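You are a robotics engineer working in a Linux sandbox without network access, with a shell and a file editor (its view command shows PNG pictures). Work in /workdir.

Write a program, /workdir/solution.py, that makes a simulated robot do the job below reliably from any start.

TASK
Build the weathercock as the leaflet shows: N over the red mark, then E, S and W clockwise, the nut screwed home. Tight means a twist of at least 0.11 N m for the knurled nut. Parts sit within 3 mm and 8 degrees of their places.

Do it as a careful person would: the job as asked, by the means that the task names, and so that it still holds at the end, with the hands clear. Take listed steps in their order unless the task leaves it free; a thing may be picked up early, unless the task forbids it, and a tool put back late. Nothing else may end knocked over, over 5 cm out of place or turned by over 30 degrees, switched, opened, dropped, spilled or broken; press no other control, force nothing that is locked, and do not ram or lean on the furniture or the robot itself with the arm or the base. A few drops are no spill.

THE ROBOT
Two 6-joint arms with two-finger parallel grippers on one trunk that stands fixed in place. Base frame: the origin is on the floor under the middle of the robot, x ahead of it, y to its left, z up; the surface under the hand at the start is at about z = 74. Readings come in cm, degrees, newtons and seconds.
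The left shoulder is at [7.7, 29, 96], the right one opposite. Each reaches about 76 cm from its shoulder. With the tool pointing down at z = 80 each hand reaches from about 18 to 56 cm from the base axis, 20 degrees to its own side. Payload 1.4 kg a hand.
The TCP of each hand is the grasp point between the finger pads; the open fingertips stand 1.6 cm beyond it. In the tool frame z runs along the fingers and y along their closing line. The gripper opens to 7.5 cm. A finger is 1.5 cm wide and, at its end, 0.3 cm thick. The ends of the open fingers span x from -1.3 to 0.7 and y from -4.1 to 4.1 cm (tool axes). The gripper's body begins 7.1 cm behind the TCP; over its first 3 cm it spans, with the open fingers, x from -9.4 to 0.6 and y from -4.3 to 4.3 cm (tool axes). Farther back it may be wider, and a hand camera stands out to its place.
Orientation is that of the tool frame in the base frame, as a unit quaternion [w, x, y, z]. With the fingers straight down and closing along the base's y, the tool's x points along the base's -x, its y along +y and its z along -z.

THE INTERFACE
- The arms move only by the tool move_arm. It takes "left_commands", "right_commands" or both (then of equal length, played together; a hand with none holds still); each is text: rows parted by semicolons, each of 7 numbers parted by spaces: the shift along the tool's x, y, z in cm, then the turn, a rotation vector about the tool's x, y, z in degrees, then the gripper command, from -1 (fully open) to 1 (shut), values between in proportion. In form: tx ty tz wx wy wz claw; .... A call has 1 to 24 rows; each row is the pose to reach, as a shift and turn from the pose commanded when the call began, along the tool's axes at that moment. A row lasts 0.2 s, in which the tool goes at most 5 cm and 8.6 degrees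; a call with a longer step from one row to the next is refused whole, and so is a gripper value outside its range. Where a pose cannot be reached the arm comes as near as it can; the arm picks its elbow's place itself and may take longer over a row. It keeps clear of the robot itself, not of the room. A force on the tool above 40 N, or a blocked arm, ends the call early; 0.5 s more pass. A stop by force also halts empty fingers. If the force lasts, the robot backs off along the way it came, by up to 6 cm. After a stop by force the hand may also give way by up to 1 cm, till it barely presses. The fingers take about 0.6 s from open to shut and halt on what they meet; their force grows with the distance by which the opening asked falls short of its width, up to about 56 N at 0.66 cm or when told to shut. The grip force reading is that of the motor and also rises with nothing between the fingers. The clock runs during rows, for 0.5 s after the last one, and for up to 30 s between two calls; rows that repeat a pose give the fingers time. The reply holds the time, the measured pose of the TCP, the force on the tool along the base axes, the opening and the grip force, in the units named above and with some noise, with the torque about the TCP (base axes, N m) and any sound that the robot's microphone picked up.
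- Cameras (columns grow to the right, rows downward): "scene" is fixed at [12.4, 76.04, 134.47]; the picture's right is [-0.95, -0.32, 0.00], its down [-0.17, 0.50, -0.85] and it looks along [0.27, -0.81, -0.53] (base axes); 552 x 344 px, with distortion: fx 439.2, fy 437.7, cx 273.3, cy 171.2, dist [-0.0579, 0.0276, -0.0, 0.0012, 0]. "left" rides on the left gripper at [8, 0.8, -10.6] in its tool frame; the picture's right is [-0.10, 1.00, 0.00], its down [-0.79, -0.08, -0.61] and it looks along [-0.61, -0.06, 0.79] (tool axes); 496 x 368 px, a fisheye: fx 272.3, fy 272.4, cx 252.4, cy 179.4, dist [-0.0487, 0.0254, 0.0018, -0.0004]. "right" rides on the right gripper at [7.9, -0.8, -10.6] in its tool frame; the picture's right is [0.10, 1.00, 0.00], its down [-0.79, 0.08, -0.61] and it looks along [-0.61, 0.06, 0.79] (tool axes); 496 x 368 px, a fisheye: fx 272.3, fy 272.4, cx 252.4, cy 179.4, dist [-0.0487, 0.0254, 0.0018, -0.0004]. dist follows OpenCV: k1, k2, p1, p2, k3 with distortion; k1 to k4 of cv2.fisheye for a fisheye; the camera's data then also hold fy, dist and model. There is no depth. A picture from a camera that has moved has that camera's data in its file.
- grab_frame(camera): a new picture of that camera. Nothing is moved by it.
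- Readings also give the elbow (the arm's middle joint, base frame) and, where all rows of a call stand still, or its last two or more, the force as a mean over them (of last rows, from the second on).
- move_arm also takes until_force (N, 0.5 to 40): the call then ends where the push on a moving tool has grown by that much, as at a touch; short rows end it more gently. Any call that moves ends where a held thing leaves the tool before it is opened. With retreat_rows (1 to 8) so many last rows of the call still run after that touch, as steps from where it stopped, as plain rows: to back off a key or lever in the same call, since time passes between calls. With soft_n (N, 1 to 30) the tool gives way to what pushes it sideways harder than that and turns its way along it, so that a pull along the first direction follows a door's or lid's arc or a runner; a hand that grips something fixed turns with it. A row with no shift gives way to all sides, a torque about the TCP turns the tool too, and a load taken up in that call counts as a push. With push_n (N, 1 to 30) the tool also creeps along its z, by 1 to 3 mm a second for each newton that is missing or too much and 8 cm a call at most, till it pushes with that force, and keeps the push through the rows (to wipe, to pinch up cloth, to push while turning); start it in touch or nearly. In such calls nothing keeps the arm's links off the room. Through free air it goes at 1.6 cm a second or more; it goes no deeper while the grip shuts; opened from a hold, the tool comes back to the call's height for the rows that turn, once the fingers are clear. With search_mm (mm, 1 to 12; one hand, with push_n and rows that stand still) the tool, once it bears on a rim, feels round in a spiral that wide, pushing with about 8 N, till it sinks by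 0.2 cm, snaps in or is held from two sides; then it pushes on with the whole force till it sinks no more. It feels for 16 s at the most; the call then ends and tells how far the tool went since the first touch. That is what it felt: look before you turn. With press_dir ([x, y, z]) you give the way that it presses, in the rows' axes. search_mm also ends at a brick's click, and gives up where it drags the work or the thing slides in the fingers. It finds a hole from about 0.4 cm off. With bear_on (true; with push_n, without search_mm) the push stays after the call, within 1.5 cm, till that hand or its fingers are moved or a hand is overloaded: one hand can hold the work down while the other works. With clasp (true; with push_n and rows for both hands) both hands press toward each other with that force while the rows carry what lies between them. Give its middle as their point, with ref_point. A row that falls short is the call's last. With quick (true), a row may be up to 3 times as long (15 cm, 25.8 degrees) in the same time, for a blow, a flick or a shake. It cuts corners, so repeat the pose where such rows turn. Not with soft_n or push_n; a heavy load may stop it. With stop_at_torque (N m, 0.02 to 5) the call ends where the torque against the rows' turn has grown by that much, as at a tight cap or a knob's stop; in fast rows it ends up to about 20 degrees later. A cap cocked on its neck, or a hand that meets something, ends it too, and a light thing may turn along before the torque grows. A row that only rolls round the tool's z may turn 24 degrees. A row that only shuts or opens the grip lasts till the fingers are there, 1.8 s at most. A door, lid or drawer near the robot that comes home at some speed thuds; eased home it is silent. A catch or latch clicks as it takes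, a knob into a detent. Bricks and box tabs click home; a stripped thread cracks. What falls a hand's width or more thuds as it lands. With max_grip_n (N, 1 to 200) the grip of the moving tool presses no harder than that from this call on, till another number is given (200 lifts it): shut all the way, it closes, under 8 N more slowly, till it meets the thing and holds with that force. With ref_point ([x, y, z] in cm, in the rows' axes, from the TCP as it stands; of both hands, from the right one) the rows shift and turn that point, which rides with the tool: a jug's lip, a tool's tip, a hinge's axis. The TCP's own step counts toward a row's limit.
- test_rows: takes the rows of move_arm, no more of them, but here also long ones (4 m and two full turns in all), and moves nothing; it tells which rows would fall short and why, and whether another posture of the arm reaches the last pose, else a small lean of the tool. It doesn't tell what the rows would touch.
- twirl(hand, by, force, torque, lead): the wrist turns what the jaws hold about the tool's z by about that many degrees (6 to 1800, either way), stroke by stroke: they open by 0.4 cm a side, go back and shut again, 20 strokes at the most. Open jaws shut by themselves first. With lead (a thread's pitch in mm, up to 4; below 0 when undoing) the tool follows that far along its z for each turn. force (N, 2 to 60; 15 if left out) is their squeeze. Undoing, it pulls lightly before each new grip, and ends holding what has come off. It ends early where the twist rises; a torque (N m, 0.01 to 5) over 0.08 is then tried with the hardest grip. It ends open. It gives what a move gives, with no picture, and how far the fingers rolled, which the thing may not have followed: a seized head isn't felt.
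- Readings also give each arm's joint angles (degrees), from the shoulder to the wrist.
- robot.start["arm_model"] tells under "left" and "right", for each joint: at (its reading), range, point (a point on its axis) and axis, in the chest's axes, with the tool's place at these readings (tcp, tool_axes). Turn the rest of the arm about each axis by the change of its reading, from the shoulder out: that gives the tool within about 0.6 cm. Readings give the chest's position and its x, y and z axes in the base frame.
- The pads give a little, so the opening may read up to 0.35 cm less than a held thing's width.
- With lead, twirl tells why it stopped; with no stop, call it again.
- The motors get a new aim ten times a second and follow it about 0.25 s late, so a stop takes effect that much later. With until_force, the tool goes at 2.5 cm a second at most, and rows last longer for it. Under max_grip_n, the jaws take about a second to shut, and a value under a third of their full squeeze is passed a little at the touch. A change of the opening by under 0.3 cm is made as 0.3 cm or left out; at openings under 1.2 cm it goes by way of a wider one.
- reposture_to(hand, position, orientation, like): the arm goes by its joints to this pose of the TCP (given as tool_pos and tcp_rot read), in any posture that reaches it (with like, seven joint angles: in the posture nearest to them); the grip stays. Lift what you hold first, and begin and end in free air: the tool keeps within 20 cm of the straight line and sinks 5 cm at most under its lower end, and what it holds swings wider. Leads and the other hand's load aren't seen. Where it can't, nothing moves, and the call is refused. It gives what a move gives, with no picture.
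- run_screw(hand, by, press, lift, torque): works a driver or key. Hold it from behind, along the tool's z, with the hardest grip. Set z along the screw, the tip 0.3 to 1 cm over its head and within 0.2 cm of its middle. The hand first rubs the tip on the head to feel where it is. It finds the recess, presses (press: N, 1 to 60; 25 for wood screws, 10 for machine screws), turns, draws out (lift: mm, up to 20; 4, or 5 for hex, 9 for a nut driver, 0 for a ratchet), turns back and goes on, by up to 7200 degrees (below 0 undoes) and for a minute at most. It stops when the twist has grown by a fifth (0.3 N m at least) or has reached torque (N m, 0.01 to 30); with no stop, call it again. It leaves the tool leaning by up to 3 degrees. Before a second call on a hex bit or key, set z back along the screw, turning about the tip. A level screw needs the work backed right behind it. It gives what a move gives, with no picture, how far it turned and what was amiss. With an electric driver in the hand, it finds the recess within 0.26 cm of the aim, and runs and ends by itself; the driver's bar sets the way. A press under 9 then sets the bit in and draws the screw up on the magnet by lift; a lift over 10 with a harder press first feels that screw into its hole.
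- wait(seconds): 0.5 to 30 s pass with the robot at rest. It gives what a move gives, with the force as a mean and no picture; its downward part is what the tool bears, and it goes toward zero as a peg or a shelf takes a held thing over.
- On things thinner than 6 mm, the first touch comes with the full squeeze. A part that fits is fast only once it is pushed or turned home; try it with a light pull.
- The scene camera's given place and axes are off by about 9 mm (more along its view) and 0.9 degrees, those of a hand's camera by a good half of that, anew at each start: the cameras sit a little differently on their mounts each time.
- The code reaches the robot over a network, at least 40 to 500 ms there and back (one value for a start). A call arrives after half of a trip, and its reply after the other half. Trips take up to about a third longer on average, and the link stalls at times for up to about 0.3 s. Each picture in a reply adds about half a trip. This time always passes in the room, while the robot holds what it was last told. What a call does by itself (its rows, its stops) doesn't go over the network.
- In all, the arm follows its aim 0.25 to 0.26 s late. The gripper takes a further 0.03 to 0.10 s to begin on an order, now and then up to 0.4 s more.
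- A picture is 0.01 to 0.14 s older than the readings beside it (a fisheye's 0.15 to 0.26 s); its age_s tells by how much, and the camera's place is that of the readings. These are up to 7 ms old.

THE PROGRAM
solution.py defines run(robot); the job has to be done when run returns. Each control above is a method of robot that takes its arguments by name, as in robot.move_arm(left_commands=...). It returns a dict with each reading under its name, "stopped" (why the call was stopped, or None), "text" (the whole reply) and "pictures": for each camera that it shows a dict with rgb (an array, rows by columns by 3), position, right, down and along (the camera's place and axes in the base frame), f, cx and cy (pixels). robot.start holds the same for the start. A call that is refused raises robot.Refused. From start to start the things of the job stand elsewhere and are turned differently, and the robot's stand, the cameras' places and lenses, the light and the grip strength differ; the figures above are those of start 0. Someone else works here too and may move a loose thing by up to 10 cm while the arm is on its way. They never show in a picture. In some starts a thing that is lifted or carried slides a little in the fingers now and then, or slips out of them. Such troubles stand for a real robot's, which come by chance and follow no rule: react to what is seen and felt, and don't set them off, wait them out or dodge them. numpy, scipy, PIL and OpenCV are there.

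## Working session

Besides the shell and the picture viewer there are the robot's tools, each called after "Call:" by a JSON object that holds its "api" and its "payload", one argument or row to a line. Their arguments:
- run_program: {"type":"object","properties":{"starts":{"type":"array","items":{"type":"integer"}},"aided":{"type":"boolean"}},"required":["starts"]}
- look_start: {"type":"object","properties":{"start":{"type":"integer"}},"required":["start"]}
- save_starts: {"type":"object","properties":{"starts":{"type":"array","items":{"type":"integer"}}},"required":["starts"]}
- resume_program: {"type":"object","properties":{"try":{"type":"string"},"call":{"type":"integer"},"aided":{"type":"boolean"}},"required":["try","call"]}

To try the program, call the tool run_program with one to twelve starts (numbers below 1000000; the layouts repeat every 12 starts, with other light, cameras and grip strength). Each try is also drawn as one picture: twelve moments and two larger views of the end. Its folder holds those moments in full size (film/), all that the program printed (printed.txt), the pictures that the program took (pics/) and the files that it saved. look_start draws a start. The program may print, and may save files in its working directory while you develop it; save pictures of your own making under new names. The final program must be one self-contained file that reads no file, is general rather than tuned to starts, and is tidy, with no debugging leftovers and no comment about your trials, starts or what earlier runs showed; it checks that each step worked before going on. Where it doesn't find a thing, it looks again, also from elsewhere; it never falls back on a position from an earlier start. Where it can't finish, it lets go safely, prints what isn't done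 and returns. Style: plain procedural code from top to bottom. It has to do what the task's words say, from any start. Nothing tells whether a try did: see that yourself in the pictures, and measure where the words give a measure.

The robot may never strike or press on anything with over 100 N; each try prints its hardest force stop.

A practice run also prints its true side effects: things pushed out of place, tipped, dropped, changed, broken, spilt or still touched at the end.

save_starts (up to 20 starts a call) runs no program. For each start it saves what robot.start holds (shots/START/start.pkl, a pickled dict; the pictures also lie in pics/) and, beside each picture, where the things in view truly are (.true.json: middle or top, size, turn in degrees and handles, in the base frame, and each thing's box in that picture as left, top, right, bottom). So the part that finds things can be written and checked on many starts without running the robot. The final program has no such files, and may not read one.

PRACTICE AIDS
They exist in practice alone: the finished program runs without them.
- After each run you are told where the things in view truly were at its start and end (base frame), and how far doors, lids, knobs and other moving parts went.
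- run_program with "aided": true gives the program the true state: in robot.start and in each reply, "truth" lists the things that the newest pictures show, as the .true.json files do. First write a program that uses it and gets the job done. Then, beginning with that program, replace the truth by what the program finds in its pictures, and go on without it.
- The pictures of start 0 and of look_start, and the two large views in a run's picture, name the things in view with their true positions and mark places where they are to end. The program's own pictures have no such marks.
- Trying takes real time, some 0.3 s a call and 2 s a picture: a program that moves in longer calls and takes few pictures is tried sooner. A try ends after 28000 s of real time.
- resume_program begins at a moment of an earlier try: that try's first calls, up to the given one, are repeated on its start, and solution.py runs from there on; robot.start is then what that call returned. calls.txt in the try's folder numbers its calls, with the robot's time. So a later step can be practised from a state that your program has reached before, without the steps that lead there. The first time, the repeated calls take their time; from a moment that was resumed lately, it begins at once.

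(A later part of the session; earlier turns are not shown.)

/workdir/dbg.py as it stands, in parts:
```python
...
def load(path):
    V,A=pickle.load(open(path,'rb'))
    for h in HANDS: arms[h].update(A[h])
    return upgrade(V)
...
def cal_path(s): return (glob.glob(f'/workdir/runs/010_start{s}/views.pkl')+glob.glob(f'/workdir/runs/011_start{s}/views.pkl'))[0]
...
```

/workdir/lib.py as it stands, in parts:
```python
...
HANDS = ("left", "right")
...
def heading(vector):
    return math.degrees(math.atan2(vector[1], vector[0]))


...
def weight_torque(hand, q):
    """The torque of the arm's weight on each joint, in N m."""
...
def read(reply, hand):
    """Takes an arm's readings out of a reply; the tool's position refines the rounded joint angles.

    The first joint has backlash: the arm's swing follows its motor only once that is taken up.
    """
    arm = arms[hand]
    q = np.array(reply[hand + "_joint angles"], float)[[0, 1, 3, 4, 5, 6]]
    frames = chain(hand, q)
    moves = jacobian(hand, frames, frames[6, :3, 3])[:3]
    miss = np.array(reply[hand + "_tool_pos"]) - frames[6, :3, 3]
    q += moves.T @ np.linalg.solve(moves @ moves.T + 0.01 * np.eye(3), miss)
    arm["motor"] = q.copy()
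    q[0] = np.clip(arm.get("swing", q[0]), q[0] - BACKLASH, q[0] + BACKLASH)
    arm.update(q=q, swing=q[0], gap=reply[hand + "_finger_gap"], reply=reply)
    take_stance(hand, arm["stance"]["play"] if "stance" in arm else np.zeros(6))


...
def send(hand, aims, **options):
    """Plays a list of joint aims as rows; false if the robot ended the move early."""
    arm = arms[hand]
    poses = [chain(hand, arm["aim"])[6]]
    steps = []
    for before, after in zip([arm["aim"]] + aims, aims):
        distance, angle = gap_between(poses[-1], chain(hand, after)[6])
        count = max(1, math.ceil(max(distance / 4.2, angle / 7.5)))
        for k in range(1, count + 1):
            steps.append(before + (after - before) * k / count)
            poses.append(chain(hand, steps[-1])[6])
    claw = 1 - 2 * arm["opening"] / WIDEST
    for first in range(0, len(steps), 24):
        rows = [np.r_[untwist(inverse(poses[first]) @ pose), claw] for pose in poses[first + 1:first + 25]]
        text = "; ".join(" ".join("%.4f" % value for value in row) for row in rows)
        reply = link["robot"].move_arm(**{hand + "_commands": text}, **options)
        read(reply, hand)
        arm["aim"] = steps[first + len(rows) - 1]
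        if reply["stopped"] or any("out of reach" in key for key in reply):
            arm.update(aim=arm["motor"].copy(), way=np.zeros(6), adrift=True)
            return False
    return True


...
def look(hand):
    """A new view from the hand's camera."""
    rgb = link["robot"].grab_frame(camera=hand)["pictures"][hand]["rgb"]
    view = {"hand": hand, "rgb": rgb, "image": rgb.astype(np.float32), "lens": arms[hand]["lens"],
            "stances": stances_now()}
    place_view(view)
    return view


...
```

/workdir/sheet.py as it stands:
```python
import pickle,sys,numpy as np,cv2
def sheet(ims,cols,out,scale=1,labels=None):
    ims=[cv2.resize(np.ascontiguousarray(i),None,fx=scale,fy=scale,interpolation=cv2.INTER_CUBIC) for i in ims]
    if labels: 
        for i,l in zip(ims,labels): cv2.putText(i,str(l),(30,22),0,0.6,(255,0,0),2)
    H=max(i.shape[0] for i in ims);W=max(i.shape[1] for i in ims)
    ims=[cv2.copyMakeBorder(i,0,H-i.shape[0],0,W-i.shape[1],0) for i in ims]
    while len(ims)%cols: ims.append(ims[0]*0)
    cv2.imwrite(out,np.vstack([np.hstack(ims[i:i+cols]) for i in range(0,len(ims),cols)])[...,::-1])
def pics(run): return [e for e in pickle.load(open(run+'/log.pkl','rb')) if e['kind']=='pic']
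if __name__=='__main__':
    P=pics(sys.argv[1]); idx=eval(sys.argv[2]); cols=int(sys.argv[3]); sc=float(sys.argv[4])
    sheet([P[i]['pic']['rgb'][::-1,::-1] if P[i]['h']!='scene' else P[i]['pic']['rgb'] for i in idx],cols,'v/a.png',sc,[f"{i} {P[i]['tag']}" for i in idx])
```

```bash
cd /workdir && cat src/h_calibration.py src/i_finding.py
```

```text
# ---------------------------------------------------------------- calibration

MAP_CORNER, MAP_STEP, MAP_SIZE = np.array([12.0, -70.0]), 0.125, (1120, 656)
ARM_SPREAD = np.r_[[3.0] * 6, 0.01, 0.02, 0.04, 0.2, 0.3, 0.2, 0.01, 0.01, 0.01, 0.07, 0.07, 0.05, [0.35] * 3, [0.8] * 3]
STAND_SPREAD = np.array([0.001, 0.001, 1.0, 1.0, 1.0, 0.001])
SURVEY = [(29, -14, 116, 48, 100, 7), (67, -11, 144, -10, 142, 108), (1, 46, 41, 73, 94, 100), (3, 3, 140, -11, 30, 111),
          (-70, 4, 125, 76, 40, 57), (23, 44, 40, 75, 88, 4), (43, 42, 47, 60, 91, 12), (55, -6, 146, -10, 148, -84),
          (30, 26, 91, 74, 139, -85), (51, 19, 111, 78, 158, 9), (24, 27, 71, 79, 100, -96), (9, -4, 109, 54, 67, -107),
          (-32, 3, 135, -23, 51, -107)]


def map_points(cells, height=TABLE):
    """The places of cells (column, row) of the table's map."""
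    flat = MAP_CORNER + MAP_STEP * np.asarray(cells, float)[..., ::-1]
    return np.concatenate([flat, np.full(flat.shape[:-1] + (1,), height)], -1)


def map_pixels(view, height=TABLE):
    """For each cell of the map its pixel in the view, and whether the view shows it well."""
    points = map_points(np.dstack(np.meshgrid(np.arange(3.5, MAP_SIZE[0], 8), np.arange(3.5, MAP_SIZE[1], 8))), height)
    rays = points - view["camera"][:3, 3]
    good = ((length(rays) < 65) & (unit(rays)[..., 2] < -0.35)).astype(np.uint8)
    pixels = cv2.resize(project(view, points).astype(np.float32), MAP_SIZE, interpolation=cv2.INTER_LINEAR)
    good = cv2.resize(good, MAP_SIZE, interpolation=cv2.INTER_NEAREST)
    return pixels, (good > 0) & (sample(view["clear"], pixels) > 0)


def table_grain(view):
    """The view laid flat on the table: its fine pattern, where that is valid, and where the table is bare."""
    pixels, good = map_pixels(view)
    colour = np.log(cv2.remap(view["rgb"], pixels, None, cv2.INTER_CUBIC).astype(np.float32) + 12)
    smooth = cv2.blur(colour, (7, 7))
    usual = np.median(smooth[good][::7], 0) if good.any() else np.zeros(3)
    off = smooth - usual.astype(np.float32)
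    foreign = (abs(off[..., 0] - off[..., 2]) > 0.25) | (abs(off[..., 1]) > 0.6)
    grain = colour[..., 0] - cv2.blur(cv2.blur(colour[..., 0], (13, 13)), (13, 13))
    return (grain, cv2.erode(good.astype(np.uint8), np.ones((25, 25), np.uint8), borderValue=0) > 0,
            cv2.dilate(foreign.astype(np.uint8), np.ones((27, 27), np.uint8)) == 0)


def grain_spots(grain, good, bare, lines):
    """The most telling spot in each patch of the map, and how well it is fixed in each direction.

    Plain lines count only if asked for and only on the bare table.
    """
    smooth = cv2.GaussianBlur(grain, (0, 0), 1)
    along_x, along_y = np.gradient(smooth)
    xx, xy, yy = (cv2.GaussianBlur(product, (0, 0), 4) for product in (along_x ** 2, along_x * along_y, along_y ** 2))
    mean, half = (xx + yy) / 2, np.hypot((xx - yy) / 2, xy)
    worth = good * np.where(bare & lines, mean - 0.9 * half, (mean - half) * (half < 0.8 * mean))
    spots = []
    for top, left in itertools.product(range(0, MAP_SIZE[1], 28), range(0, MAP_SIZE[0], 28)):
        _, best, _, (x, y) = cv2.minMaxLoc(worth[top:top + 28, left:left + 28])
        if best > 1e-5:
            x, y = x + left, y + top
            patch = np.stack([part[max(0, y - 10):y + 11, max(0, x - 10):x + 11].ravel() for part in (along_x, along_y)])
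            strength, ways = np.linalg.eigh(patch @ patch.T)
            share = strength[0] / strength[1]
            spots.append((x, y, ways.T * [[math.sqrt(share) * (share > 0.08)], [1]]))
    return spots


def best_match(patch, window, firm):
    """How far from the window's middle the patch fits, or None if no place stands out."""
    scores = cv2.matchTemplate(window, patch, cv2.TM_CCOEFF_NORMED)
    half = len(scores) // 2
    if not firm[0].any():
        sideways = np.tensordot([-firm[1, 1], firm[1, 0]], np.mgrid[-half:half + 1, -half:half + 1], 1)
        scores[abs(sideways) > 1.5] -= 1
    _, best, _, (x, y) = cv2.minMaxLoc(scores)
    if best < 0.75 or min(x, y) < 1 or max(x, y) > 2 * half - 1:
        return None
    scores[max(0, y - 3):y + 4, max(0, x - 3):x + 4] = -1
    if scores.max() > best - 0.08:
        return None
    found = window[y:y + 21, x:x + 21]
    patch, found = ((part - part.mean()) / part.std() for part in (patch, found))
    slopes = np.stack([part.ravel() for part in np.gradient((patch + found) / 2)], 1)
    normal = slopes.T @ slopes
    fine = np.linalg.solve(normal + 0.01 * np.trace(normal) * np.eye(2), slopes.T @ (patch - found).ravel())
    return np.array([x, y]) - half + np.clip(fine[::-1], -1, 1)


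def match_grain(views, search, across):
    """Pairs of pixels in two views that show the same spot on the table or on a thing that lies there."""
    flats = [table_grain(view) for view in views]
    reach, matches, bare_spots = 10 + search, {}, []
    for i, (grain, good, bare) in enumerate(flats):
        for x, y, firm in grain_spots(grain, good, bare, search < 12):
            if min(x, y, MAP_SIZE[0] - 1 - x, MAP_SIZE[1] - 1 - y) < reach:
                continue
            bare_spots.append(bare[y, x])
            for j, (other, other_good, _) in enumerate(flats):
                if j != i and other_good[y, x] and (across or views[j]["hand"] == views[i]["hand"]):
                    off = best_match(grain[y - 10:y + 11, x - 10:x + 11],
                                     other[y - reach:y + reach + 1, x - reach:x + reach + 1], firm)
                    if off is not None and other_good[y + round(off[1]), x + round(off[0])]:
                        matches.setdefault((i, j), []).append(((x, y), (x, y) + off, len(bare_spots) - 1, firm))
    for (i, j), found in matches.items():
        first, second, spot, firm = (np.array(column) for column in zip(*found))
        matches[i, j] = project(views[i], map_points(first)), project(views[j], map_points(second)), spot, firm
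    return matches, np.array(bare_spots)


def spot_moves(view, pixels, heights):
    """The spots behind pixels, and how they move with the camera's shift and turn."""
    spots = cast(view, pixels, TABLE + heights)
    rays = spots - view["camera"][:3, 3]
    flat = np.eye(3)[:2] - (rays[:, :2] / rays[:, 2:])[:, :, None] * [0, 0, 1]
    return spots[:, :2], np.concatenate([flat, np.radians(np.cross(rays[:, None], flat))], 2)


def calibration_moves(views):
    """How each camera moves with its arm's 24 constants, with the robot's stand and with the play of its joints."""
    moves = np.zeros((6 * len(views), 54 + 6 * len(views)))
    for i, view in enumerate(views):
        hand, eye, rows = view["hand"], view["camera"][:3, 3], slice(6 * i, 6 * i + 6)
        stance = view["stances"][hand]
        joints, torque = jacobian(hand, stance["frames"], eye), weight_torque(hand, stance["q"])
        first = 24 * HANDS.index(hand)
        moves[rows, first:first + 24] = np.hstack([joints, joints * torque, joints * np.tanh(torque / 0.03),
                                                   np.kron(np.eye(2), view["camera"][:3, :3])])
        moves[rows, 48:54] = np.eye(6)
        moves[6 * i:6 * i + 3, 51:54] = np.radians(np.cross(np.eye(3), eye - (0, 0, TABLE))).T
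        moves[rows, 54 + 6 * i:60 + 6 * i] = joints
    return moves


def adjust(views, matches, bare, state, coarse):
    """Fits the arms' constants so that the matched spots fall together; gives the share of them that does."""
    spread = np.r_[ARM_SPREAD, ARM_SPREAD, STAND_SPREAD, np.tile(JOINT_PLAY, len(views))]
    heights, count = np.zeros(len(bare)), 6 * len(views)
    for scale in np.r_[np.geomspace(coarse, 0.04, 12), [0.04] * 4]:
        normal, pull, misses = np.zeros((count, count)), np.zeros(count), []
        coupling = np.zeros((len(bare), count))
        own = np.where(bare, 1 / scale ** 2 / (1 + (heights / 0.15) ** 2) ** 2, 0) + 0.2
        own_pull = -own * heights
        for (i, j), (first, second, spot, firm) in matches.items():
            a, a_moves = spot_moves(views[i], first, heights[spot])
            b, b_moves = spot_moves(views[j], second, heights[spot])
            miss = firm @ (a - b)[:, :, None]
            misses.append(length(miss[:, :, 0]))
            weight = (1 / (1 + (misses[-1] / scale) ** 2) / (2 * scale))[:, None, None]
            miss, moves = weight * miss, weight * firm @ np.concatenate([a_moves, -b_moves], 2)
            lift = -moves[:, :, 2:3] - moves[:, :, 8:9]
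            index = np.r_[6 * i:6 * i + 6, 6 * j:6 * j + 6]
            normal[np.ix_(index, index)] += np.einsum("nka,nkb->ab", moves, moves)
            pull[index] -= (moves * miss).sum((0, 1))
            coupling[np.ix_(spot, index)] += (lift * moves).sum(1)
            own[spot] += (lift ** 2).sum((1, 2))
            own_pull[spot] -= (lift * miss).sum((1, 2))
        normal -= coupling.T / own @ coupling
        pull -= coupling.T @ (own_pull / own)
        moves = calibration_moves(views)
        step = np.linalg.solve(moves.T @ normal @ moves + np.diag(spread ** -2), moves.T @ pull - state / spread ** 2)
        heights = np.clip(heights + (own_pull - coupling @ (moves @ step)) / own, -3, 10)
        state += step
        for arm, change in zip(arms.values(), step[:48].reshape(2, 4, 6)):
            arm["offset"] += change[0]
            arm["flex"] += change[1]
            arm["slack"] += change[2]
            arm["mount"] = arm["mount"] @ twist(change[3])
            arm["stand"] = about((0, 0, TABLE), twist(step[48:54])) @ arm["stand"]
        for view, play in zip(views, state[54:].reshape(-1, 6)):
            view["stances"][view["hand"]]["play"] = play
            place_view(view)
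    return np.mean(np.concatenate(misses) < 0.06)


def clear_pixels(view):
    """A mask of the pixels that the robot itself does not cover."""
    columns, rows = view["lens"]["size"]
    rays = to_rays(view["lens"], np.dstack(np.meshgrid(np.arange(1.5, columns, 4), np.arange(1.5, rows, 4))))
    reach, _ = first_hits(robot_pieces(view["stances"]), view["camera"][:3, 3], carry(view["camera"], 30 * rays.reshape(-1, 3)))
    clear = np.isinf(reach).reshape(rays.shape[:2]) & (rays[..., 2] > 0.5)
    return cv2.erode(cv2.resize(clear.astype(np.uint8), (columns, rows)), np.ones((13, 13), np.uint8))


def align_fingers(hand, views):
    """The table cannot tell a turn of the last joint from one of the camera about it; the fingers' outline can."""
    fingers = {**new_thing("nut", np.eye(4), hand), "shape": fingers_shape(arms[hand]["gap"]), "pivot": -WRIST_TO_TOOL[:3, 3]}
    fit([loosen(fingers, 0, (0, 0, 2))], [view for view in views if view["hand"] == hand], play=False)
    arms[hand]["offset"][5] -= SIDE[hand] * untwist(fingers["pose"])[5]
    arms[hand]["mount"] = inverse(fingers["pose"]) @ arms[hand]["mount"]


def calibrate():
    """Looks at the table from many postures and works out where hands and cameras truly are; gives the views."""
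    things["unknown"] = new_thing("unknown", shift(0, 0, TABLE))
    views = []
    for hand in HANDS:
        park(OTHER[hand])
        for q in SURVEY:
            travel(hand, np.array(q, float))
            views.append(look(hand))
            views[-1]["clear"] = clear_pixels(views[-1])
    state = np.zeros(54 + 6 * len(views))
    for search, across, coarse in ((24, False, 3), (32, True, 3), (10, True, 0.3)):
        share = adjust(views, *match_grain(views, search, across), state, coarse)
    if share < 0.4:
        raise Failed("the views of the table do not agree, so the arms are not calibrated")
    for hand in HANDS:
        align_fingers(hand, views)
        take_stance(hand, np.zeros(6))
    for view in views:
        place_view(view)
    return views


# ---------------------------------------------------------------- finding things on the table

COLOURS = {"table": ((-0.01, -0.01, 0), (0.05, 0.06, 0.25)), "shadow": ((-0.07, -0.09, -0.6), (0.05, 0.06, 0.4)),
           "black": ((0.12, 0.07, -1.0), (0.05, 0.06, 0.35)), "gold": ((0.3, 0.95, -0.1), (0.12, 0.28, 0.45)),
           "copper": ((0.66, 0.53, -0.8), (0.15, 0.15, 0.5)), "white": ((0.1, 0.12, 0.5), (0.05, 0.06, 0.18)),
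           "red": ((1.0, 0.18, -0.5), (0.2, 0.12, 0.3)), "wood": ((0.21, 0.33, 0.3), (0.07, 0.08, 0.3))}
LAYERS = np.array([0.3, 0.8, 1.4, 2.1, 3.0, 4.2, 6.0, 8.0])
CELL = 3 * MAP_STEP
UNDERSIDES = {"base": (0, 0, -1), "top": (0, 0, 1), "back": (0, -1, 0), "front": (0, 1, 0), "end": (-1, 0, 0)}
PARTS = ["large ball", "hub", "N", "E", "S", "W", "small ball", "ring", "arrow", "nut", "cockerel"]
ROUND = ("large ball", "small ball", "ring", "nut")


def rest_pose(name, underside):
    """How a thing lies on the table with that side down, its middle over the origin."""
    shape = SHAPES[name]
    faces = ConvexHull(shape["corners"]).equations
    face = max(faces, key=lambda face: face[:3] @ UNDERSIDES[underside] / -(face[:3] @ shape["middle"] + face[3]))
    pose = np.eye(4)
    pose[:3, :3] = Rotation.align_vectors([(0, 0, -1)], [face[:3]])[0].as_matrix()
    pose[:3, 3] = *-carry(pose, shape["middle"])[:2], TABLE - face[3]
    return pose


def materials_of(view, colours):
    """For an array of a view's colours how likely each material is, judged against the colour of the table."""
    if "usual" not in view:
        spots = map_points(np.dstack(np.meshgrid(np.arange(100, 1020, 8), np.arange(80, 520, 8))))
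        pixels = project(view, spots)
        shown = in_picture(view, pixels) & (sample(clear_pixels(view), pixels) > 0)
        view["usual"] = np.median(sample(view["image"], pixels)[shown], 0) if shown.sum() > 200 else (115, 125, 140)
    tint = np.log((colours + 12) / np.add(view["usual"], 12)) @ np.array([(1, -1, 0), (0, 1, -1), (0, 1, 0)]).T
    odds = np.stack([(1 + (((tint - mean) / spread) ** 2).sum(-1) / 6) ** -5 for mean, spread in COLOURS.values()], -1)
    return (odds / (odds.sum(-1, keepdims=True) + 0.001)).astype(np.float32)


def material_cells(views):
    """How surely each cell above the table holds each material: bare table speaks against it, other things less so."""
    places, votes = map_points(np.dstack(np.meshgrid(*(np.arange(1, size, 3) for size in MAP_SIZE)))), 0
    for view in views:
        likely, layers = materials_of(view, cv2.GaussianBlur(view["image"], (0, 0), 0.6)), []
        near = (30 / length(places - view["camera"][:3, 3])).astype(np.float32) ** 3
        for height in LAYERS:
            pixels, good = (grid[1::3, 1::3] for grid in map_pixels(view, TABLE + height))
            layers.append(sample(likely, pixels) * (good * near)[..., None])
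        votes = votes + np.array(layers)
    total = votes.sum(3, keepdims=True)
    against = 0.75 * votes[..., :2].sum(3, keepdims=True) + 0.25 * total + 0.05
    return votes / (against + 0.75 * votes)


def rub_out(cells, thing):
    """Takes a thing that is known out of the cells."""
    layer, row, column = np.nonzero(cells[..., 2:].max(3) > 0.15)
    points = map_points(np.c_[column, row] * 3 + 1) + np.outer(LAYERS[layer], (0, 0, 1))
    points = carry(inverse(thing_pose(thing, stances_now())), points)
    near = np.flatnonzero(length(points - thing["shape"]["middle"]) < thing["shape"]["radius"] + 1)
    near = near[outside(thing["shape"], points[near]) < 0.5]
    cells[layer[near], row[near], column[near]] = 0


def probes(name, rest):
    """Points in and just outside a resting thing, each with its layer, its material's number and its weight."""
    shape = SHAPES[name]
    corners = carry(rest, shape["corners"])
    layers = chance.choice(np.flatnonzero(LAYERS < corners[:, 2].max() - TABLE + 1), 12000)
    points = np.c_[chance.uniform(corners.min(0)[:2] - 1.5, corners.max(0)[:2] + 1.5, (12000, 2)), TABLE + LAYERS[layers]]
    beyond = np.maximum.reduceat(shape["planes"][:, :3] @ carry(inverse(rest), points).T + shape["planes"][:, 3:], shape["first"])
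    chosen, weights, kinds = [], [], []
    for kind in sorted(set(shape["material"]) & set(COLOURS)):
        own = beyond[shape["material"] == kind].min(0)
        for group, weight in ((own < 0.05, 1), ((beyond.min(0) > 0.4) & (own < 1.2), -0.7)):
            members = np.flatnonzero(group)[:120]
            chosen += list(members)
            weights += [weight / len(members) for _ in members]
            kinds += [list(COLOURS).index(kind)] * len(members)
    return points[chosen, :2], layers[chosen], np.array(kinds), np.array(weights) / len(set(kinds))


def likely_poses(name, undersides, cells, count=4):
    """The poses on the table in which a thing best explains the cells, with their scores."""
    found = []
    for underside in undersides:
        rest = rest_pose(name, underside)
        points, layers, kinds, weights = probes(name, rest)
        inner = np.flatnonzero((weights > 0) & (kinds == np.bincount(kinds[weights > 0]).argmax()))
        anchor = inner[length(points[inner]).argmin()]
        seeds = np.argwhere(cells[layers[anchor], :, :, kinds[anchor]] > 0.35)
        seeds = seeds[::1 + len(seeds) // 2500]
        yaws = range(-30, 31, 3) if name == "leaflet" else [0] if name in ROUND and underside == "base" else range(0, 360, 6)
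        for yaw in yaws:
            spots = seeds[:, None] + np.rint((points - points[anchor]) @ turn("z", yaw)[:2, :2].T / CELL).astype(int)
            rows, columns = np.clip(spots, 0, np.subtract(cells.shape[1:3], 1)).transpose(2, 0, 1)
            scores = cells[layers, rows, columns, kinds] @ weights
            for k in np.argsort(-scores)[:40]:
                found.append((scores[k], shift(*map_points(seeds[k, ::-1] * 3 + 1, 0)) @ turn("z", yaw)
                              @ shift(*-points[anchor]) @ rest))
    best = []
    for score, pose in sorted(found, key=lambda item: -item[0])[:600]:
        if len(best) < count and all(max(np.divide(gap_between(pose, other), (1.5, 25))) > 1 for _, other in best):
            best.append((score, pose))
    return best


def share_seen(view, points, scene):
    """The share of points that a view shows with nothing in front."""
    eye = view["camera"][:3, 3]
    return np.mean(in_picture(view, project(view, points), 15) & (first_hits(scene, eye, points)[0] > 0.99))


def sample_points(thing):
    points = skin(thing["shape"])
    return carry(thing_pose(thing, stances_now()), points[::1 + len(points) // 25])


def best_views(thing, views, count=8):
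    others, points = [other for other in things.values() if other["name"] != thing["name"]], sample_points(thing)
    return sorted(views, key=lambda view: length(view["camera"][:3, 3] - points.mean(0))
                  / (0.01 + share_seen(view, points, scene_of(view, others))))[:count]


def on_table(thing, shifts=0.5, yaw=6.0):
    """Lets a fit move the thing as it might lie on the table."""
    return loosen(thing, (shifts, shifts, 0.03), np.r_[[0.8 / thing["shape"]["radius"]] * 2, yaw])


def likeness(thing, views):
    """How well the pictures show the thing's brightest material just where it should be, from -1 to 1."""
    kind = next(kind for kind in ("red", "gold", "copper", "white", "wood") if kind in thing["shape"]["material"])
    others = [other for other in things.values() if other["name"] != thing["name"]]
    corners = np.vstack([piece for piece, made in zip(thing["shape"]["pieces"], thing["shape"]["material"]) if made == kind])
    expected, seen = [], []
    for view in views:
        eye, pose = view["camera"][:3, 3], thing_pose(thing, view["stances"])
        box = project(view, carry(pose, corners))
        step = max(1, np.ptp(box, axis=0).max() / 50)
        pixels = np.dstack(np.meshgrid(*(np.arange(low - 3 * step, high + 3 * step, step) for low, high in zip(box.min(0), box.max(0)))))
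        ends = carry(view["camera"], to_rays(view["lens"], pixels).reshape(-1, 3) * length(carry(pose, corners.mean(0)) - eye))
        own, made = first_hits([(thing["shape"], pose)], eye, ends)
        other, other_made = first_hits(scene_of(view, others), eye, ends)
        valid = in_picture(view, pixels).ravel() & (other > np.minimum(own, 1.05)) & ((other_made != kind) | (own < other))
        expected.append(cv2.GaussianBlur((made == kind).reshape(pixels.shape[:2]).astype(float), (0, 0), 0.6).ravel()[valid])
        seen.append(materials_of(view, sample(view["image"], pixels))[..., list(COLOURS).index(kind)].ravel()[valid])
    expected, seen = np.concatenate(expected), np.concatenate(seen)
    return np.corrcoef(expected, seen + 0.02 * chance.normal(size=len(seen)))[0, 1] if expected.sum() > 10 else 0.0


def find(names, undersides, cells, views):
    """Finds things of like build, the surest first, and enters them among the known things."""
    found = []
    for name in names:
        for score, pose in likely_poses(name, undersides, cells, 2 + 2 * len(names)):
            thing = on_table(new_thing(name, pose), 0.3 + SHAPES[name]["radius"] / 15)
            chosen = best_views(thing, views)
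            fit([thing], chosen, things.values(), (24, 12, 6, 3) if name == "leaflet" else (8, 4, 3), play=False)
            marks = likeness(thing, chosen)
            found.append((score + thing["support"] + 2 * marks, score, marks, thing))
    for worth, score, marks, thing in sorted(found, key=lambda item: -item[0]):
        middle = carry(thing["pose"], thing["pivot"])
        taken = any(length(carry(things[name]["pose"], things[name]["pivot"]) - middle) < 1.5 for name in names if name in things)
        thing["worth"] = (score, thing["support"], 2 * marks)
        link.setdefault("cands", []).append((thing["name"], middle, thing["worth"]))
        if thing["name"] not in things and not taken and worth > 1.2:
            things[thing["name"]] = thing
            rub_out(cells, thing)


def survey(views):
    cells = material_cells(views)
    things.clear()
    for name in ("foot", "leaflet", "rack", "hub", "arrow", "cockerel", "large ball", "small ball"):
        find([name], ["base"], cells, views)
    find(list(LETTERS), ["back", "front", "base"], cells, views)
    for name in ("nut", "ring"):
        find([name], ["base"], cells, views)
```

```bash
cd /workdir && cat src/j_planning.py; cat dev_base.py d_cal.py dbg.py t5.py t6.py t4.py
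```

```text
# ---------------------------------------------------------------- planning grasps

SEATS = {"large ball": 2.0, "hub": 6.6, "small ball": 9.6, "ring": 12.8, "arrow": 13.6, "nut": 16.0, "cockerel": 17.2}
BEARINGS = {"N": 180, "E": 90, "S": 0, "W": -90, "arrow": -70, "cockerel": -70}
SPINDLE, PEG, LIFT, ABOVE, BACK_OFF = 19.6, 1.6, 4.0, 1.2, 5.0
ROD, BREAST = (3.0, 0, 0.8), (0, 0, 5.2)
# Where on the fingers a thing may be held, as x and z of the tool, and what that costs.
PINCHES = [(-0.1, 0.2, 0), (0.05, 0.7, 0.2), (0.15, 1.05, 0.8), (0.35, 1.33, 3.0), (-0.1, 1.3, 3.0)]
UPRIGHT = [turn("x", 90), turn("x", -90)]
known_grasps = {}


def spins(step, end=360):
    return [turn("z", angle) for angle in range(0, end, step)]


# For each part: the points to hold it by, the closing lines there, its width, and what that costs.
HOLDS = {"large ball": [((0, 0, 2.3), spins(360), 5.2, 0)], "small ball": [((0, 0, 1.6), spins(360), 3.6, 0)],
         "ring": [((0, 0, 0.53), spins(360), 2.4, 0)], "nut": [((0, 0, 0.7), spins(360), 2.8, 0)],
         "hub": [((0, 0, 2.4), spins(10, 90), 2.6, 0)],
         "arrow": [((0, 0, 1.2), spins(15), 2.4, 0), ((0, 0, 2.1), spins(30), 2.4, 4)],
         "cockerel": [((0, 0, 1.1), spins(30), 3.2, 1), (BREAST, spins(180), 1.0, 0)],
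         **{letter: [((2.2, 0, 0.8), UPRIGHT, 0.5, 0.5), (ROD, UPRIGHT, 0.5, 1), ((4.0, 0, 0.8), UPRIGHT, 0.5, 2.5),
                     ((0, 0, 0.8), spins(180), 1.6, 0)] for letter in LETTERS}}


def grasps_of(name):
    """The ways to hold a part: the tool's pose in its frame, the point held, the width there and the cost."""
    if name not in known_grasps:
        points, known_grasps[name] = skin(SHAPES[name]), []
        for point, axes, width, cost in HOLDS[name]:
            for axis, angle, (x, z, extra) in itertools.product(axes, range(0, 360, 2 if name in ROUND else 4), PINCHES):
                pose = shift(*point) @ axis @ turn("y", angle) @ shift(-x, 0, -z)
                if (outside(gripper(width + 0.5), carry(inverse(pose), points)).min() > 0.14
                        and outside(gripper(width + 1.0), carry(shift(0, 0, 2) @ inverse(pose), points)).min() > 0.14):
                    known_grasps[name].append({"pose": pose, "point": point, "width": width, "cost": cost + extra})
    return known_grasps[name]


def symmetries(name):
    """The turns about its axis that leave a part as it is."""
    return spins(10 if name in ROUND else 90 if name == "hub" else 360)


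def seats_of(name):
    """The poses in which a part is built in, and what each costs."""
    foot = things["foot"]["pose"]
    if name in LETTERS:
        hub = things["hub"]["pose"] if things["hub"].get("built") else foot @ shift(0, 0, SEATS["hub"])
        sockets = [hub @ spin @ shift(SOCKET_OUT, 0, 1.6) for spin in symmetries("hub")]
        return [(max(sockets, key=lambda socket: socket[:3, 0] @ (foot @ turn("z", BEARINGS[name]))[:3, 0]), 0)]
    seat = foot @ shift(0, 0, SEATS[name]) @ turn("z", BEARINGS.get(name, 0))
    if name in BEARINGS:
        return [(seat @ spin, 30 * (k > 0)) for k, spin in enumerate(spins(30))]
    return [(seat @ spin, 0) for spin in symmetries(name)]


def entry_height(name):
    """How far above its seat a part begins to go on."""
    return PEG if name in LETTERS else SPINDLE - SEATS[name]


def free_spots(name):
    """The emptiest spot in each of some patches of the table near the robot."""
    others = [sample_points(thing) for thing in things.values() if thing["name"] != name and not thing["hand"]]
    others = np.vstack(others + [carry(things["foot"]["pose"], lathe((10, 0)))])
    spots = []
    for x, y in itertools.product((28, 38), (-28, -14, 0, 14, 28)):
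        patch = np.array(list(itertools.product(np.arange(x, x + 10, 1.5), np.arange(y - 6, y + 7, 1.5))))
        room = length(patch[:, None] - others[:, :2]).min(1)
        spots.append((room.max(), patch[room.argmax()]))
    return [spot for room, spot in sorted(spots, key=lambda item: abs(item[1][1]) / 4 - min(item[0], 12))[:7]]


def start_stations(thing):
    """The pose of a lying part, and those into which the shutting fingers would turn it if they came askew."""
    name, pose = thing["name"], thing["pose"]
    stations = [{"kind": "start", "group": "start", "pose": pose @ spin, "cost": 0} for spin in symmetries(name)]
    if name in LETTERS and abs(pose[2, 1]) > 0.9:
        point, skews, cost = ROD, (25, 40, 50, 60), 0.12
    elif name == "cockerel" and pose[2, 2] > 0.9:
        point, skews, cost = BREAST, (12, 20, 28, 36, 44), 0.5
    else:
        return stations
    return stations + [{"kind": "skew", "group": "start", "pose": about(carry(pose, point), turn("z", side * skew)) @ pose,
                        "point": point, "cost": 3 + cost * skew} for skew in skews for side in (-1, 1)]


def rest_stations(name):
    """Poses in which a part may be put down for a new grasp; those that look the same form a group."""
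    stations, period = [], 360 // len(symmetries(name))
    for underside, cost in ({"back": 0, "front": 0, "end": 2} if name in LETTERS else {"base": 0}).items():
        rest = rest_pose(name, underside)
        stations += [{"kind": "rest", "group": (underside, k, yaw % period * (name not in ROUND)), "cost": cost,
                      "pose": shift(*spot) @ turn("z", yaw) @ rest}
                     for k, spot in enumerate(free_spots(name)) for yaw in range(0, 360, 18)]
    return stations


def opening_for(grasp, kind):
    """How wide the fingers open round a part."""
    spare = {"skew": 3.0 if grasp["point"] == ROD else 6.0, "seat": 1.0}.get(kind, 1.4)
    return min(WIDEST, grasp["width"] + spare)


def rise_from(name, kind):
    return entry_height(name) + ABOVE if kind == "seat" else LIFT


def reach_costs(hand, name, stations, grasps):
    """For each station and grasp what the arm's posture costs there and above; endless where it cannot be had."""
    tools, points = np.array([grasp["pose"] for grasp in grasps]), np.array([grasp["point"] for grasp in grasps])
    corners = np.vstack([PALM_SHAPE["corners"], *finger_pieces(2.5)[:2]])
    costs = np.full((len(stations), len(grasps)), np.inf)
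    for row, station in zip(costs, stations):
        upward = station["pose"][2] @ tools
        allowed = (upward[:, 2] < 0.1) & ((abs(upward[:, 1]) < 0.3) | (station["kind"] == "seat"))
        allowed &= (points == station.get("point", points)).all(1)
        allowed[allowed] = (upward[allowed, :3] @ corners.T).min(1) + upward[allowed, 3] > TABLE + 0.08
        poses = station["pose"] @ tools[allowed]
        ends = np.array([poses, shift(0, 0, rise_from(name, station["kind"])) @ poses, poses @ shift(0, 0, -BACK_OFF)])
        room = joint_room(hand, rough_readings(hand, ends)).min(0)
        row[allowed] = np.where(room > (8 if station["kind"] == "rest" else 1.5), 12 / np.maximum(room, 1), np.inf)
        row += station["cost"]
    return costs + [5 + grasp["cost"] / 2 for grasp in grasps]


def room_at(hand, thing, station, grasp, obstacles):
    """The least clearance while the open hand comes to a station or leaves it, and while it lifts or lowers the part."""
    name, kind, pose = thing["name"], station["kind"], station["pose"] @ grasp["pose"]
    gap, rise = opening_for(grasp, kind), rise_from(name, kind)
    itself = [(thing["shape"], thing["pose"] if kind == "skew" else station["pose"])]
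    steps = [(pose @ shift(0, 0, -back), gap, itself) for back in (0, 1.5, 3, BACK_OFF)]
    steps += [(shift(0, 0, height) @ pose, grasp["width"], []) for height in np.linspace(rise, 1.5, math.ceil(rise / 2))]
    least = 3 * height_of(gripper(gap), pose) - 0.15
    if kind in ("rest", "skew"):
        least = min(least, separation([(thing["shape"], station["pose"])], obstacles) - (0.2 if kind == "skew" else 1.5))
    for step, gap, more in steps:
        q = rough_readings(hand, step)
        if least < 0.1 or joint_room(hand, q) < 1:
            return -1.0
        least = min(least, clearance(hand, q, obstacles + more, gap, floor=False))
    return least


def cheapest_chain(thing, stations, obstacles, most):
    """Searches the graph of stations and grasps, testing for room only along the ways that look best."""
    grasps = grasps_of(thing["name"])
    if thing["hand"]:
        grasps = grasps + [{**thing["grasp"], "pose": inverse(thing["pose"])}]
    costs = np.array([reach_costs(hand, thing["name"], stations, grasps) for hand in HANDS])
    if thing["hand"]:
        costs[1 - HANDS.index(thing["hand"]), :, -1] = np.inf
    hands, at, held = np.nonzero(costs < np.inf)
    weights, tested = costs[hands, at, held], np.zeros(len(at), bool)
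    groups = list(dict.fromkeys(["start", "goal"] + [station["group"] for station in stations]))
    members = [len(stations) + groups.index(station["group"]) for station in stations]
    first_hold = len(stations) + len(groups)
    holds, size = first_hold + hands * len(grasps) + held, first_hold + 2 * len(grasps)
    start = first_hold + (HANDS.index(thing["hand"]) + 1) * len(grasps) - 1 if thing["hand"] else len(stations)
    goal = len(stations) + 1
    for _ in range(300):
        graph = sparse.csr_matrix((np.r_[weights, np.full(len(stations), 0.001)],
                                   (np.r_[at, :len(stations)], np.r_[holds, members])), (size, size))
        (come, go), (before, _) = sparse.csgraph.dijkstra(graph, False, [start, goal], True)
        if come[goal] > most:
            return None
        nodes = [goal]
        while nodes[0] != start:
            nodes.insert(0, before[nodes[0]])
        chosen = [k for a, b in zip(nodes, nodes[1:]) for k in np.flatnonzero((at == min(a, b)) & (holds == max(a, b)))]
        if tested[chosen].all():
            return [(HANDS[hands[k]], grasps[held[k]], stations[at[k]]) for k in chosen]
        through = weights + np.minimum(come[at] + go[holds], come[holds] + go[at])
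        for k in chosen:
            rivals = np.flatnonzero(~tested & (at == at[k]) & (through < come[goal] + 6))
            for rival in [] if tested[k] else [k, *rivals[np.argsort(through[rivals])[:15]]]:
                if not tested[rival]:
                    room = room_at(HANDS[hands[rival]], thing, stations[at[rival]], grasps[held[rival]], obstacles)
                    weights[rival] += max(0, 0.4 / room - 0.8) if room >= 0.1 else 1e4
                    tested[rival] = True
                    if room >= 0.3:
                        break
    return None


def plan(thing, aside=False, built=()):
    """The grasps that bring a part to its seat, or only aside, as a list of (hand, grasp, station), or None.

    The parts named in built are taken to be in their seats.
    """
    name = thing["name"]
    obstacles = [(other["shape"], seats_of(key)[0][0] if key in built else other["pose"])
                 for key, other in things.items() if key != name] + [(TRUNK, np.eye(4))]
    starts = [] if thing["hand"] else start_stations(thing)
    if aside:
        return cheapest_chain(thing, starts + [{**rest, "group": "goal"} for rest in rest_stations(name)], obstacles, 100)
    seats = [{"kind": "seat", "group": "goal", "pose": seat, "cost": cost} for seat, cost in seats_of(name)]
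    return (cheapest_chain(thing, starts + seats, obstacles, 15 if thing["hand"] else 21)
            or cheapest_chain(thing, starts + seats + rest_stations(name), obstacles, 100))


import pickle, time, os
np.set_printoptions(precision=2,suppress=True,linewidth=200)
VIEWS=[]; LOG=[]
class Spy:
    def __init__(s,r): s.r=r; s.start=r.start; s.Refused=r.Refused; s.truth=r.start.get('truth'); s.n=0
    def __getattr__(s,k):
        def f(**kw):
            rep=getattr(s.r,k)(**kw); s.n+=1
            if rep.get('truth'): s.truth=rep['truth']
            LOG.append(dict(n=s.n,call=k,kw=kw,reply={a:b for a,b in rep.items() if a!='pictures'},aims={h:arms[h].get('aim') for h in HANDS}))
            if rep.get('stopped') or any('out of reach' in x for x in rep): print('!! call',s.n,rep.get('stopped'),[(x,rep[x]) for x in rep if 'out of reach' in x])
            return rep
        return f
_look=look
def look(hand):
    v=_look(hand); v['n']=link['robot'].n; v['truth']=LOG[-1]['reply'].get('truth'); v['things']={n:(t['pose'],t['hand']) for n,t in things.items()}; VIEWS.append(v); return v
def save():
    pickle.dump(([{k:x for k,x in v.items() if k not in('image',)} for v in VIEWS],arms),open('views.pkl','wb')); pickle.dump(LOG,open('log.pkl','wb'))
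def load_cal(path):
    V,A=pickle.load(open(path,'rb'))
    for h in HANDS:
        for k in ('stand','offset','flex','slack','mount'): arms[h][k]=A[h][k]
        take_stance(h,np.zeros(6))
    for v in V: v['image']=v['rgb'].astype(np.float32)
    return V
_adjust=adjust
def adjust(*a):
    r=_adjust(*a); print('share',round(r,2),sum(len(x[0]) for x in a[1].values())); return r
def run(robot):
    connect(Spy(robot)); learn_cameras(robot.start); t=time.time()
    try: calibrate(); park('right')
    finally: save()
    print('time',time.time()-t,link['robot'].n)
from lib import *
import pickle
from sheet import sheet
np.set_printoptions(precision=2,suppress=True,linewidth=200)
def upgrade(V):
    for v in V:
        if 'stances' not in v:
            v['stances']={h:dict(q=v['state'][h][0],gap=v['state'][h][1],play=v['play'] if h==v['hand'] else np.zeros(6)) for h in HANDS}
        v['image']=v['rgb'].astype(np.float32); place_view(v)
    return V
def load(path):
    V,A=pickle.load(open(path,'rb'))
    for h in HANDS: arms[h].update(A[h])
    return upgrade(V)
def draw(v,traces,centre=None,half=None,size=400,label='',gamma=.7):
    if centre is None: c=np.array([248,184.]); half=248
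    else: c=project(v,np.array(centre)); half=half*272/length(v['camera'][:3,3]-centre)
    k=size/2/half; M=np.array([[-k,0,size/2+k*c[0]],[0,-k,size/2+k*c[1]]])
    im=cv2.warpAffine(v['rgb'],M,(size,size),flags=cv2.INTER_CUBIC); im=(255*(im/255.)**gamma).astype(np.uint8)
    for f in traces:
        if f is None or f['view'] is not v: continue
        m,p,_=trace_misses(f); px=project(v,p); ok=(np.exp(-.5*(m/.9)**2)*np.minimum(1,2*f['suits'])).max(1)
        for q,o in zip(px@M[:,:2].T+M[:,2],ok): cv2.circle(im,(int(q[0]*16),int(q[1]*16)),18,(0,255,0) if o>.5 else (255,0,0),-1,cv2.LINE_AA,4)
    cv2.putText(im,label,(4,14),0,.5,(255,0,255)); return im
def wire(v,scene,scale=1.3):
    im=cv2.resize((255*(v['rgb']/255.)**.6).astype(np.uint8),None,fx=scale,fy=scale,interpolation=cv2.INTER_CUBIC)
    for sh,pose in scene:
        eye=carry(inverse(pose),v['camera'][:3,3]); E=sh['edges']; fc=np.einsum('nkd,nd->nk',E[:,2:],eye-E[:,0])>0
        for a,b in E[fc[:,0]!=fc[:,1],:2]:
            P=carry(pose,np.linspace(a,b,8))
            if carry(inverse(v['camera']),P)[:,2].min()>.5: cv2.polylines(im,[(((project(v,P)+.5)*scale-.5)*16).astype(np.int32)],False,(255,0,0),1,cv2.LINE_AA,4)
    return im[::-1,::-1]
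from layouts import layout
GAUGE=shift(-1.0,-.72,0)@about((54,-4,74),turn('z',-.9))
LONG={'large':'large ball','small':'small ball','cock':'cockerel'}
def truth_things(s,gauge=GAUGE):
    out={}
    for n,t in layout(s).items():
        n=LONG.get(n,n); T=gauge@shift(t['centre'][0],t['centre'][1],74)@turn('z',t['yaw'])
        if n in LETTERS: T=T@shift(-3.7,.5,.8)@turn('y',4.3)@turn('x',90)
        if n=='foot': T=T@turn('z',90)
        if n=='cockerel': T=T@shift(1,0,0)
        out[n]=new_thing(n,T)
    return out
def near_views(V,p,n):
    def cost(v):
        px=project(v,np.array(p)); e=v['camera'][:3,3]-p
        ok=(40<px[0]<455) and 30<px[1]<(135 if abs(px[0]-250)<190 and abs(px[0]-240)>45 else 260) and carry(inverse(v['camera']),p)[2]>0
        return length(e)+1000*(not ok)
    return sorted(V,key=cost)[:n]
import glob
def cal_path(s): return (glob.glob(f'/workdir/runs/010_start{s}/views.pkl')+glob.glob(f'/workdir/runs/011_start{s}/views.pkl'))[0]
def truth_of(s):
    from layouts import SHORT
    L=pickle.load(open(cal_path(s).replace('views','log'),'rb')); d={}
    for e in L:
        for t in e['reply'].get('truth') or []:
            if t['name'] in SHORT: d[LONG.get(SHORT[t['name']],SHORT[t['name']])]=t
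    return d
from dbg import *
import sys,time
def describe(h,g,st):
    T=st['pose']@g['pose']; z=T[:3,2]; q=rough_readings(h,T)
    return '%s %s%s t%.0f az%.0f%s p%.1f c%.1f r%.0f'%(h[0],st['kind'],('(%s %.0f,%.0f)'%(st['group'][0],*st['pose'][:2,3])) if st['kind']=='rest' else '%.0f'%st['cost'] if st['cost'] else '',angle_between(z,(0,0,-1)),heading(z),'^' if T[2,0]>.1 else '',g['point'][0] or g['point'][2],g['cost'],joint_room(h,q))
if __name__=='__main__':
  order=eval(sys.argv[2]) if len(sys.argv)>2 else PARTS
  for s in eval(sys.argv[1]):
    V=load(cal_path(s)); things.clear(); things.update({n:new_thing(n,T) for n,T in pickle.load(open(f'v/found{s}.pkl','rb')).items()})
    print('layout',s)
    for n in order:
        t0=time.time(); p=plan(things[n])
        print('  %-5s %2.0fs'%(n[:5],time.time()-t0),' > '.join(describe(*x) for x in p) if p else 'NONE',flush=True)
        things[n]['built']=True; things[n]['pose']=p[-1][2]['pose'] if p else seats_of(n)[0][0]
from t5 import *
import lib,collections
s=int(sys.argv[1]); n=sys.argv[2]
V=load(cal_path(s)); things.clear(); things.update({m:new_thing(m,T) for m,T in pickle.load(open(f'v/found{s}.pkl','rb')).items()})
for m in PARTS[:PARTS.index(n)]: things[m]['pose']=seats_of(m)[0][0]
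st=stations_for(things[n]); G=grasps_of(n); obstacles=[(o['shape'],o['pose']) for o in things.values() if o['name']!=n]+[(TRUNK,np.eye(4))]
for h in HANDS:
    C=reach_costs(h,n,st,G); print(h,(C<1e9).sum(),len(G),len(st))
    for i,x in enumerate(st):
        if x['kind']=='rest' or i>0 and x['kind']=='seat' : continue
        ks=np.flatnonzero(C[i]<1e9); fit_=[k for k in ks if grasp_fits(n,G[k])]; ok=[k for k in fit_ if room_at(h,things[n],x,G[k],obstacles)>=.1]
        print(' ',x['kind'],len(ks),len(fit_),len(ok))
        if x['kind']=='seat':
            d=collections.defaultdict(list)
            for k in ok:
                T=x['pose']@G[k]['pose']; d[G[k]['point'],G[k]['cost']].append('%.0f/%.0f%s'%(angle_between(T[:3,2],(0,0,-1)),heading(T[:3,2]),'^' if T[2,0]>.1 else ''))
            for a,b in d.items(): print('     ',a,b[0],b[-1],len(b))
from dbg import *
import sys,time
for s in eval(sys.argv[1]):
    V=load(cal_path(s)); P=pickle.load(open(f'v/poses{s}.pkl','rb')); t0=time.time(); link['cands']=[]
    survey(V); print('layout',s,round(time.time()-t0), 'missing',[n for n in PARTS+['foot','rack','leaflet'] if n not in things]); o=[]
    for n,t in things.items():
        if n in P:
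            d=length(carry(t['pose'],t['pivot'])-carry(P[n],t['pivot'])); a=gap_between(t['pose'],P[n])[1]; a=0 if n in ROUND else wrap(a,90) if n=='hub' else a
            rival=max([sum(w) for m,mid,w in link['cands'] if (m==n)!=(length(mid-carry(t['pose'],t['pivot']))<1.5) and (m==n or n in LETTERS and m in LETTERS)]+[0])
            o.append('%s %s%.2f/%.0f (%.2f %.2f %.2f; +%.2f)'%(n[:5],'BAD ' if d>.4 or abs(a)>6 else '',d,a,*t['worth'],sum(t['worth'])-rival))
        else: o.append('%s %s (%.2f %.2f)'%(n,untwist(inverse(things['foot']['pose'])@t['pose']).round(1),*t['worth'][:2]))
    print('  '+' | '.join(o))
    pickle.dump({n:t['pose'] for n,t in things.items()},open(f'v/found{s}.pkl','wb'))
```

View /workdir/start0/pics/000_scene.png

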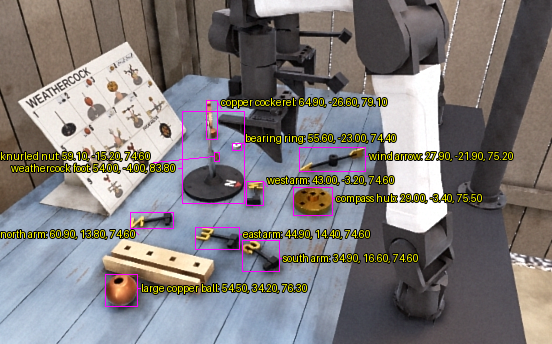

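```bash
cd /workdir && (python3 t5.py "[3,4,5,7,8,11]" > a.txt 2>&1 &) ; cat > t7.py <<'E'
from dbg import *
for s in range(12):
    L=pickle.load(open(cal_path(s).replace('views','log'),'rb')); V=load(cal_path(s))
    P=pickle.load(open(f'v/found{s}.pkl','rb'))
    out=[]
    for h in HANDS:
        X=[];
        for a,b in zip(L,L[1:]):
            if a['call']=='move_arm' and b['call']=='grab_frame' and h+'_commands' in a['kw']:
                q=np.array(b['reply'][h+'_joint angles'])[[0,1,3,4,5,6]]; aim=b['aims'][h]
                X.append((aim-q,np.sign(aim-a['aims'][h]),weight_torque(h,q)))
        X=np.array(X); r=[]
        for j in range(6):
            w=np.sign(X[:,0,j]-np.median(X[:,0,j])*0); w=X[:,1,j]
            A=np.c_[w,np.ones(len(w)),X[:,2,j]]; c=np.linalg.lstsq(A,X[:,0,j],rcond=None)[0]
            r.append('%.2f%+.2f%+.2fT~%.2f'%(*c,np.median(abs(A@c-X[:,0,j]))))
        out.append(' '.join(r))
    print(s,P['foot'][:2,3].round(0),round(heading(P['foot'][:3,0])),'\n  '+'\n  '.join(out))
E
python3 t7.py
```

```text
Traceback (most recent call last):
  File "/workdir/t7.py", line 10, in <module>
    q=np.array(b['reply'][h+'_joint angles'])[[0,1,3,4,5,6]]; aim=b['aims'][h]
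               ~~~~~~~~~~^^^^^^^^^^^^^^^^^^^
KeyError: 'left_joint angles'
```

```bash
cd /workdir && cat > t7.py <<'E'
from dbg import *
for s in range(12):
    L=pickle.load(open(cal_path(s).replace('views','log'),'rb')); V=load(cal_path(s))
    P=pickle.load(open(f'v/found{s}.pkl','rb'))
    out=[]
    for h in HANDS:
        X=[];
        for a,b in zip(L,L[1:]):
            if a['call']=='move_arm' and b['call']=='grab_frame' and h+'_commands' in a['kw']:
                q=np.array(a['reply'][h+'_joint angles'])[[0,1,3,4,5,6]]; aim=b['aims'][h]
                X.append((aim-q,np.sign(aim-a['aims'][h]),weight_torque(h,q)))
        X=np.array(X); r=[]
        for j in range(6):
            w=X[:,1,j]
            A=np.c_[w,np.ones(len(w)),X[:,2,j]*(j in(1,2,3))]; c=np.linalg.lstsq(A,X[:,0,j],rcond=None)[0]
            r.append('%.2f%+.2f%+.2fT~%.2f'%(*c,np.median(abs(A@c-X[:,0,j]))))
        out.append(' '.join(r))
    print(s,P['foot'][:2,3].round(0),round(heading(P['foot'][:3,0])),'\n  '+'\n  '.join(out[:1+(s<3)]))
E
python3 t7.py
```

```text
0 [53. -5.] -2 
  0.26+0.01+0.00T~0.04 0.53+0.13-0.02T~0.21 0.39-0.94+0.21T~0.12 0.33-0.23-0.26T~0.17 0.42-0.01+0.00T~0.19 0.32-0.02+0.00T~0.20
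  0.33+0.00+0.00T~0.05 0.38-0.21+0.02T~0.26 0.50+0.43-0.07T~0.16 0.47-0.34+0.17T~0.19 0.38+0.03+0.00T~0.17 0.34+0.00+0.00T~0.06
1 [54.  1.] -1 
  0.24-0.05+0.00T~0.07 0.46-0.36+0.09T~0.17 0.75+1.71-0.41T~0.20 0.45+0.32-0.05T~0.26 0.54-0.13+0.00T~0.10 0.26+0.05+0.00T~0.09
  0.23-0.09+0.00T~0.05 0.39-0.23+0.06T~0.20 0.42-0.60+0.09T~0.14 0.58-0.15+0.21T~0.16 0.50+0.04+0.00T~0.09 0.28-0.00+0.00T~0.08
2 [53.  0.] 0 
  0.31-0.05+0.00T~0.07 0.51+0.03-0.00T~0.23 0.31+0.31-0.04T~0.14 0.15+0.13-0.35T~0.17 0.56-0.03+0.00T~0.18 0.36+0.02+0.00T~0.21
  0.18-0.04+0.00T~0.04 0.56+0.03-0.00T~0.14 0.59+0.01-0.02T~0.22 0.55-0.27+0.28T~0.16 0.40-0.02+0.00T~0.16 0.19-0.18+0.00T~0.24
3 [53.  2.] 1 
  0.30-0.00+0.00T~0.06 0.56-0.04+0.00T~0.18 0.47-0.62+0.12T~0.10 0.33-0.04-0.21T~0.12 0.54+0.01+0.00T~0.14 0.38+0.16+0.00T~0.11
4 [54. -2.] 2 
  0.28+0.03+0.00T~0.07 0.61-0.06-0.01T~0.22 0.54-0.29+0.07T~0.13 0.33+0.00-0.21T~0.29 0.43-0.00+0.00T~0.22 0.35-0.07+0.00T~0.15
5 [58. 15.] -2 
  0.18-0.01+0.00T~0.05 0.37-0.20+0.04T~0.15 0.48+0.52-0.12T~0.23 0.39-0.13-0.16T~0.24 0.54-0.03+0.00T~0.14 0.18-0.03+0.00T~0.19
6 [52. 11.] 0 
  0.27-0.05+0.00T~0.06 0.49+0.02-0.01T~0.13 0.43-0.15+0.05T~0.14 0.40-0.13-0.10T~0.19 0.53-0.07+0.00T~0.13 0.24+0.01+0.00T~0.19
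7 [54.  0.] -2 
  0.27+0.06+0.00T~0.12 0.43-0.24+0.05T~0.16 0.70+1.21-0.28T~0.25 0.41+0.06-0.33T~0.16 0.55-0.01+0.00T~0.15 0.34+0.01+0.00T~0.17
8 [53. -0.] -2 
  0.23+0.04+0.00T~0.12 0.41-0.32+0.07T~0.13 0.67-0.41+0.05T~0.16 0.34+0.11-0.05T~0.28 0.49-0.06+0.00T~0.13 0.39-0.11+0.00T~0.30
9 [53. 12.] 1 
  0.21-0.04+0.00T~0.09 0.43+0.23-0.02T~0.24 0.36+0.07+0.01T~0.07 0.23-0.05-0.39T~0.15 0.52-0.03+0.00T~0.21 0.34+0.10+0.00T~0.16
10 [53.  2.] 0 
  0.28+0.06+0.00T~0.05 0.58-0.16+0.02T~0.14 0.54-0.21+0.04T~0.10 0.46+0.12-0.27T~0.18 0.53-0.02+0.00T~0.06 0.28+0.10+0.00T~0.06
11 [52. 12.] 0 
  0.24+0.02+0.00T~0.06 0.52+0.17-0.03T~0.20 0.41+0.24-0.04T~0.18 0.28+0.08-0.37T~0.26 0.55-0.01+0.00T~0.05 0.36-0.14+0.00T~0.10
```

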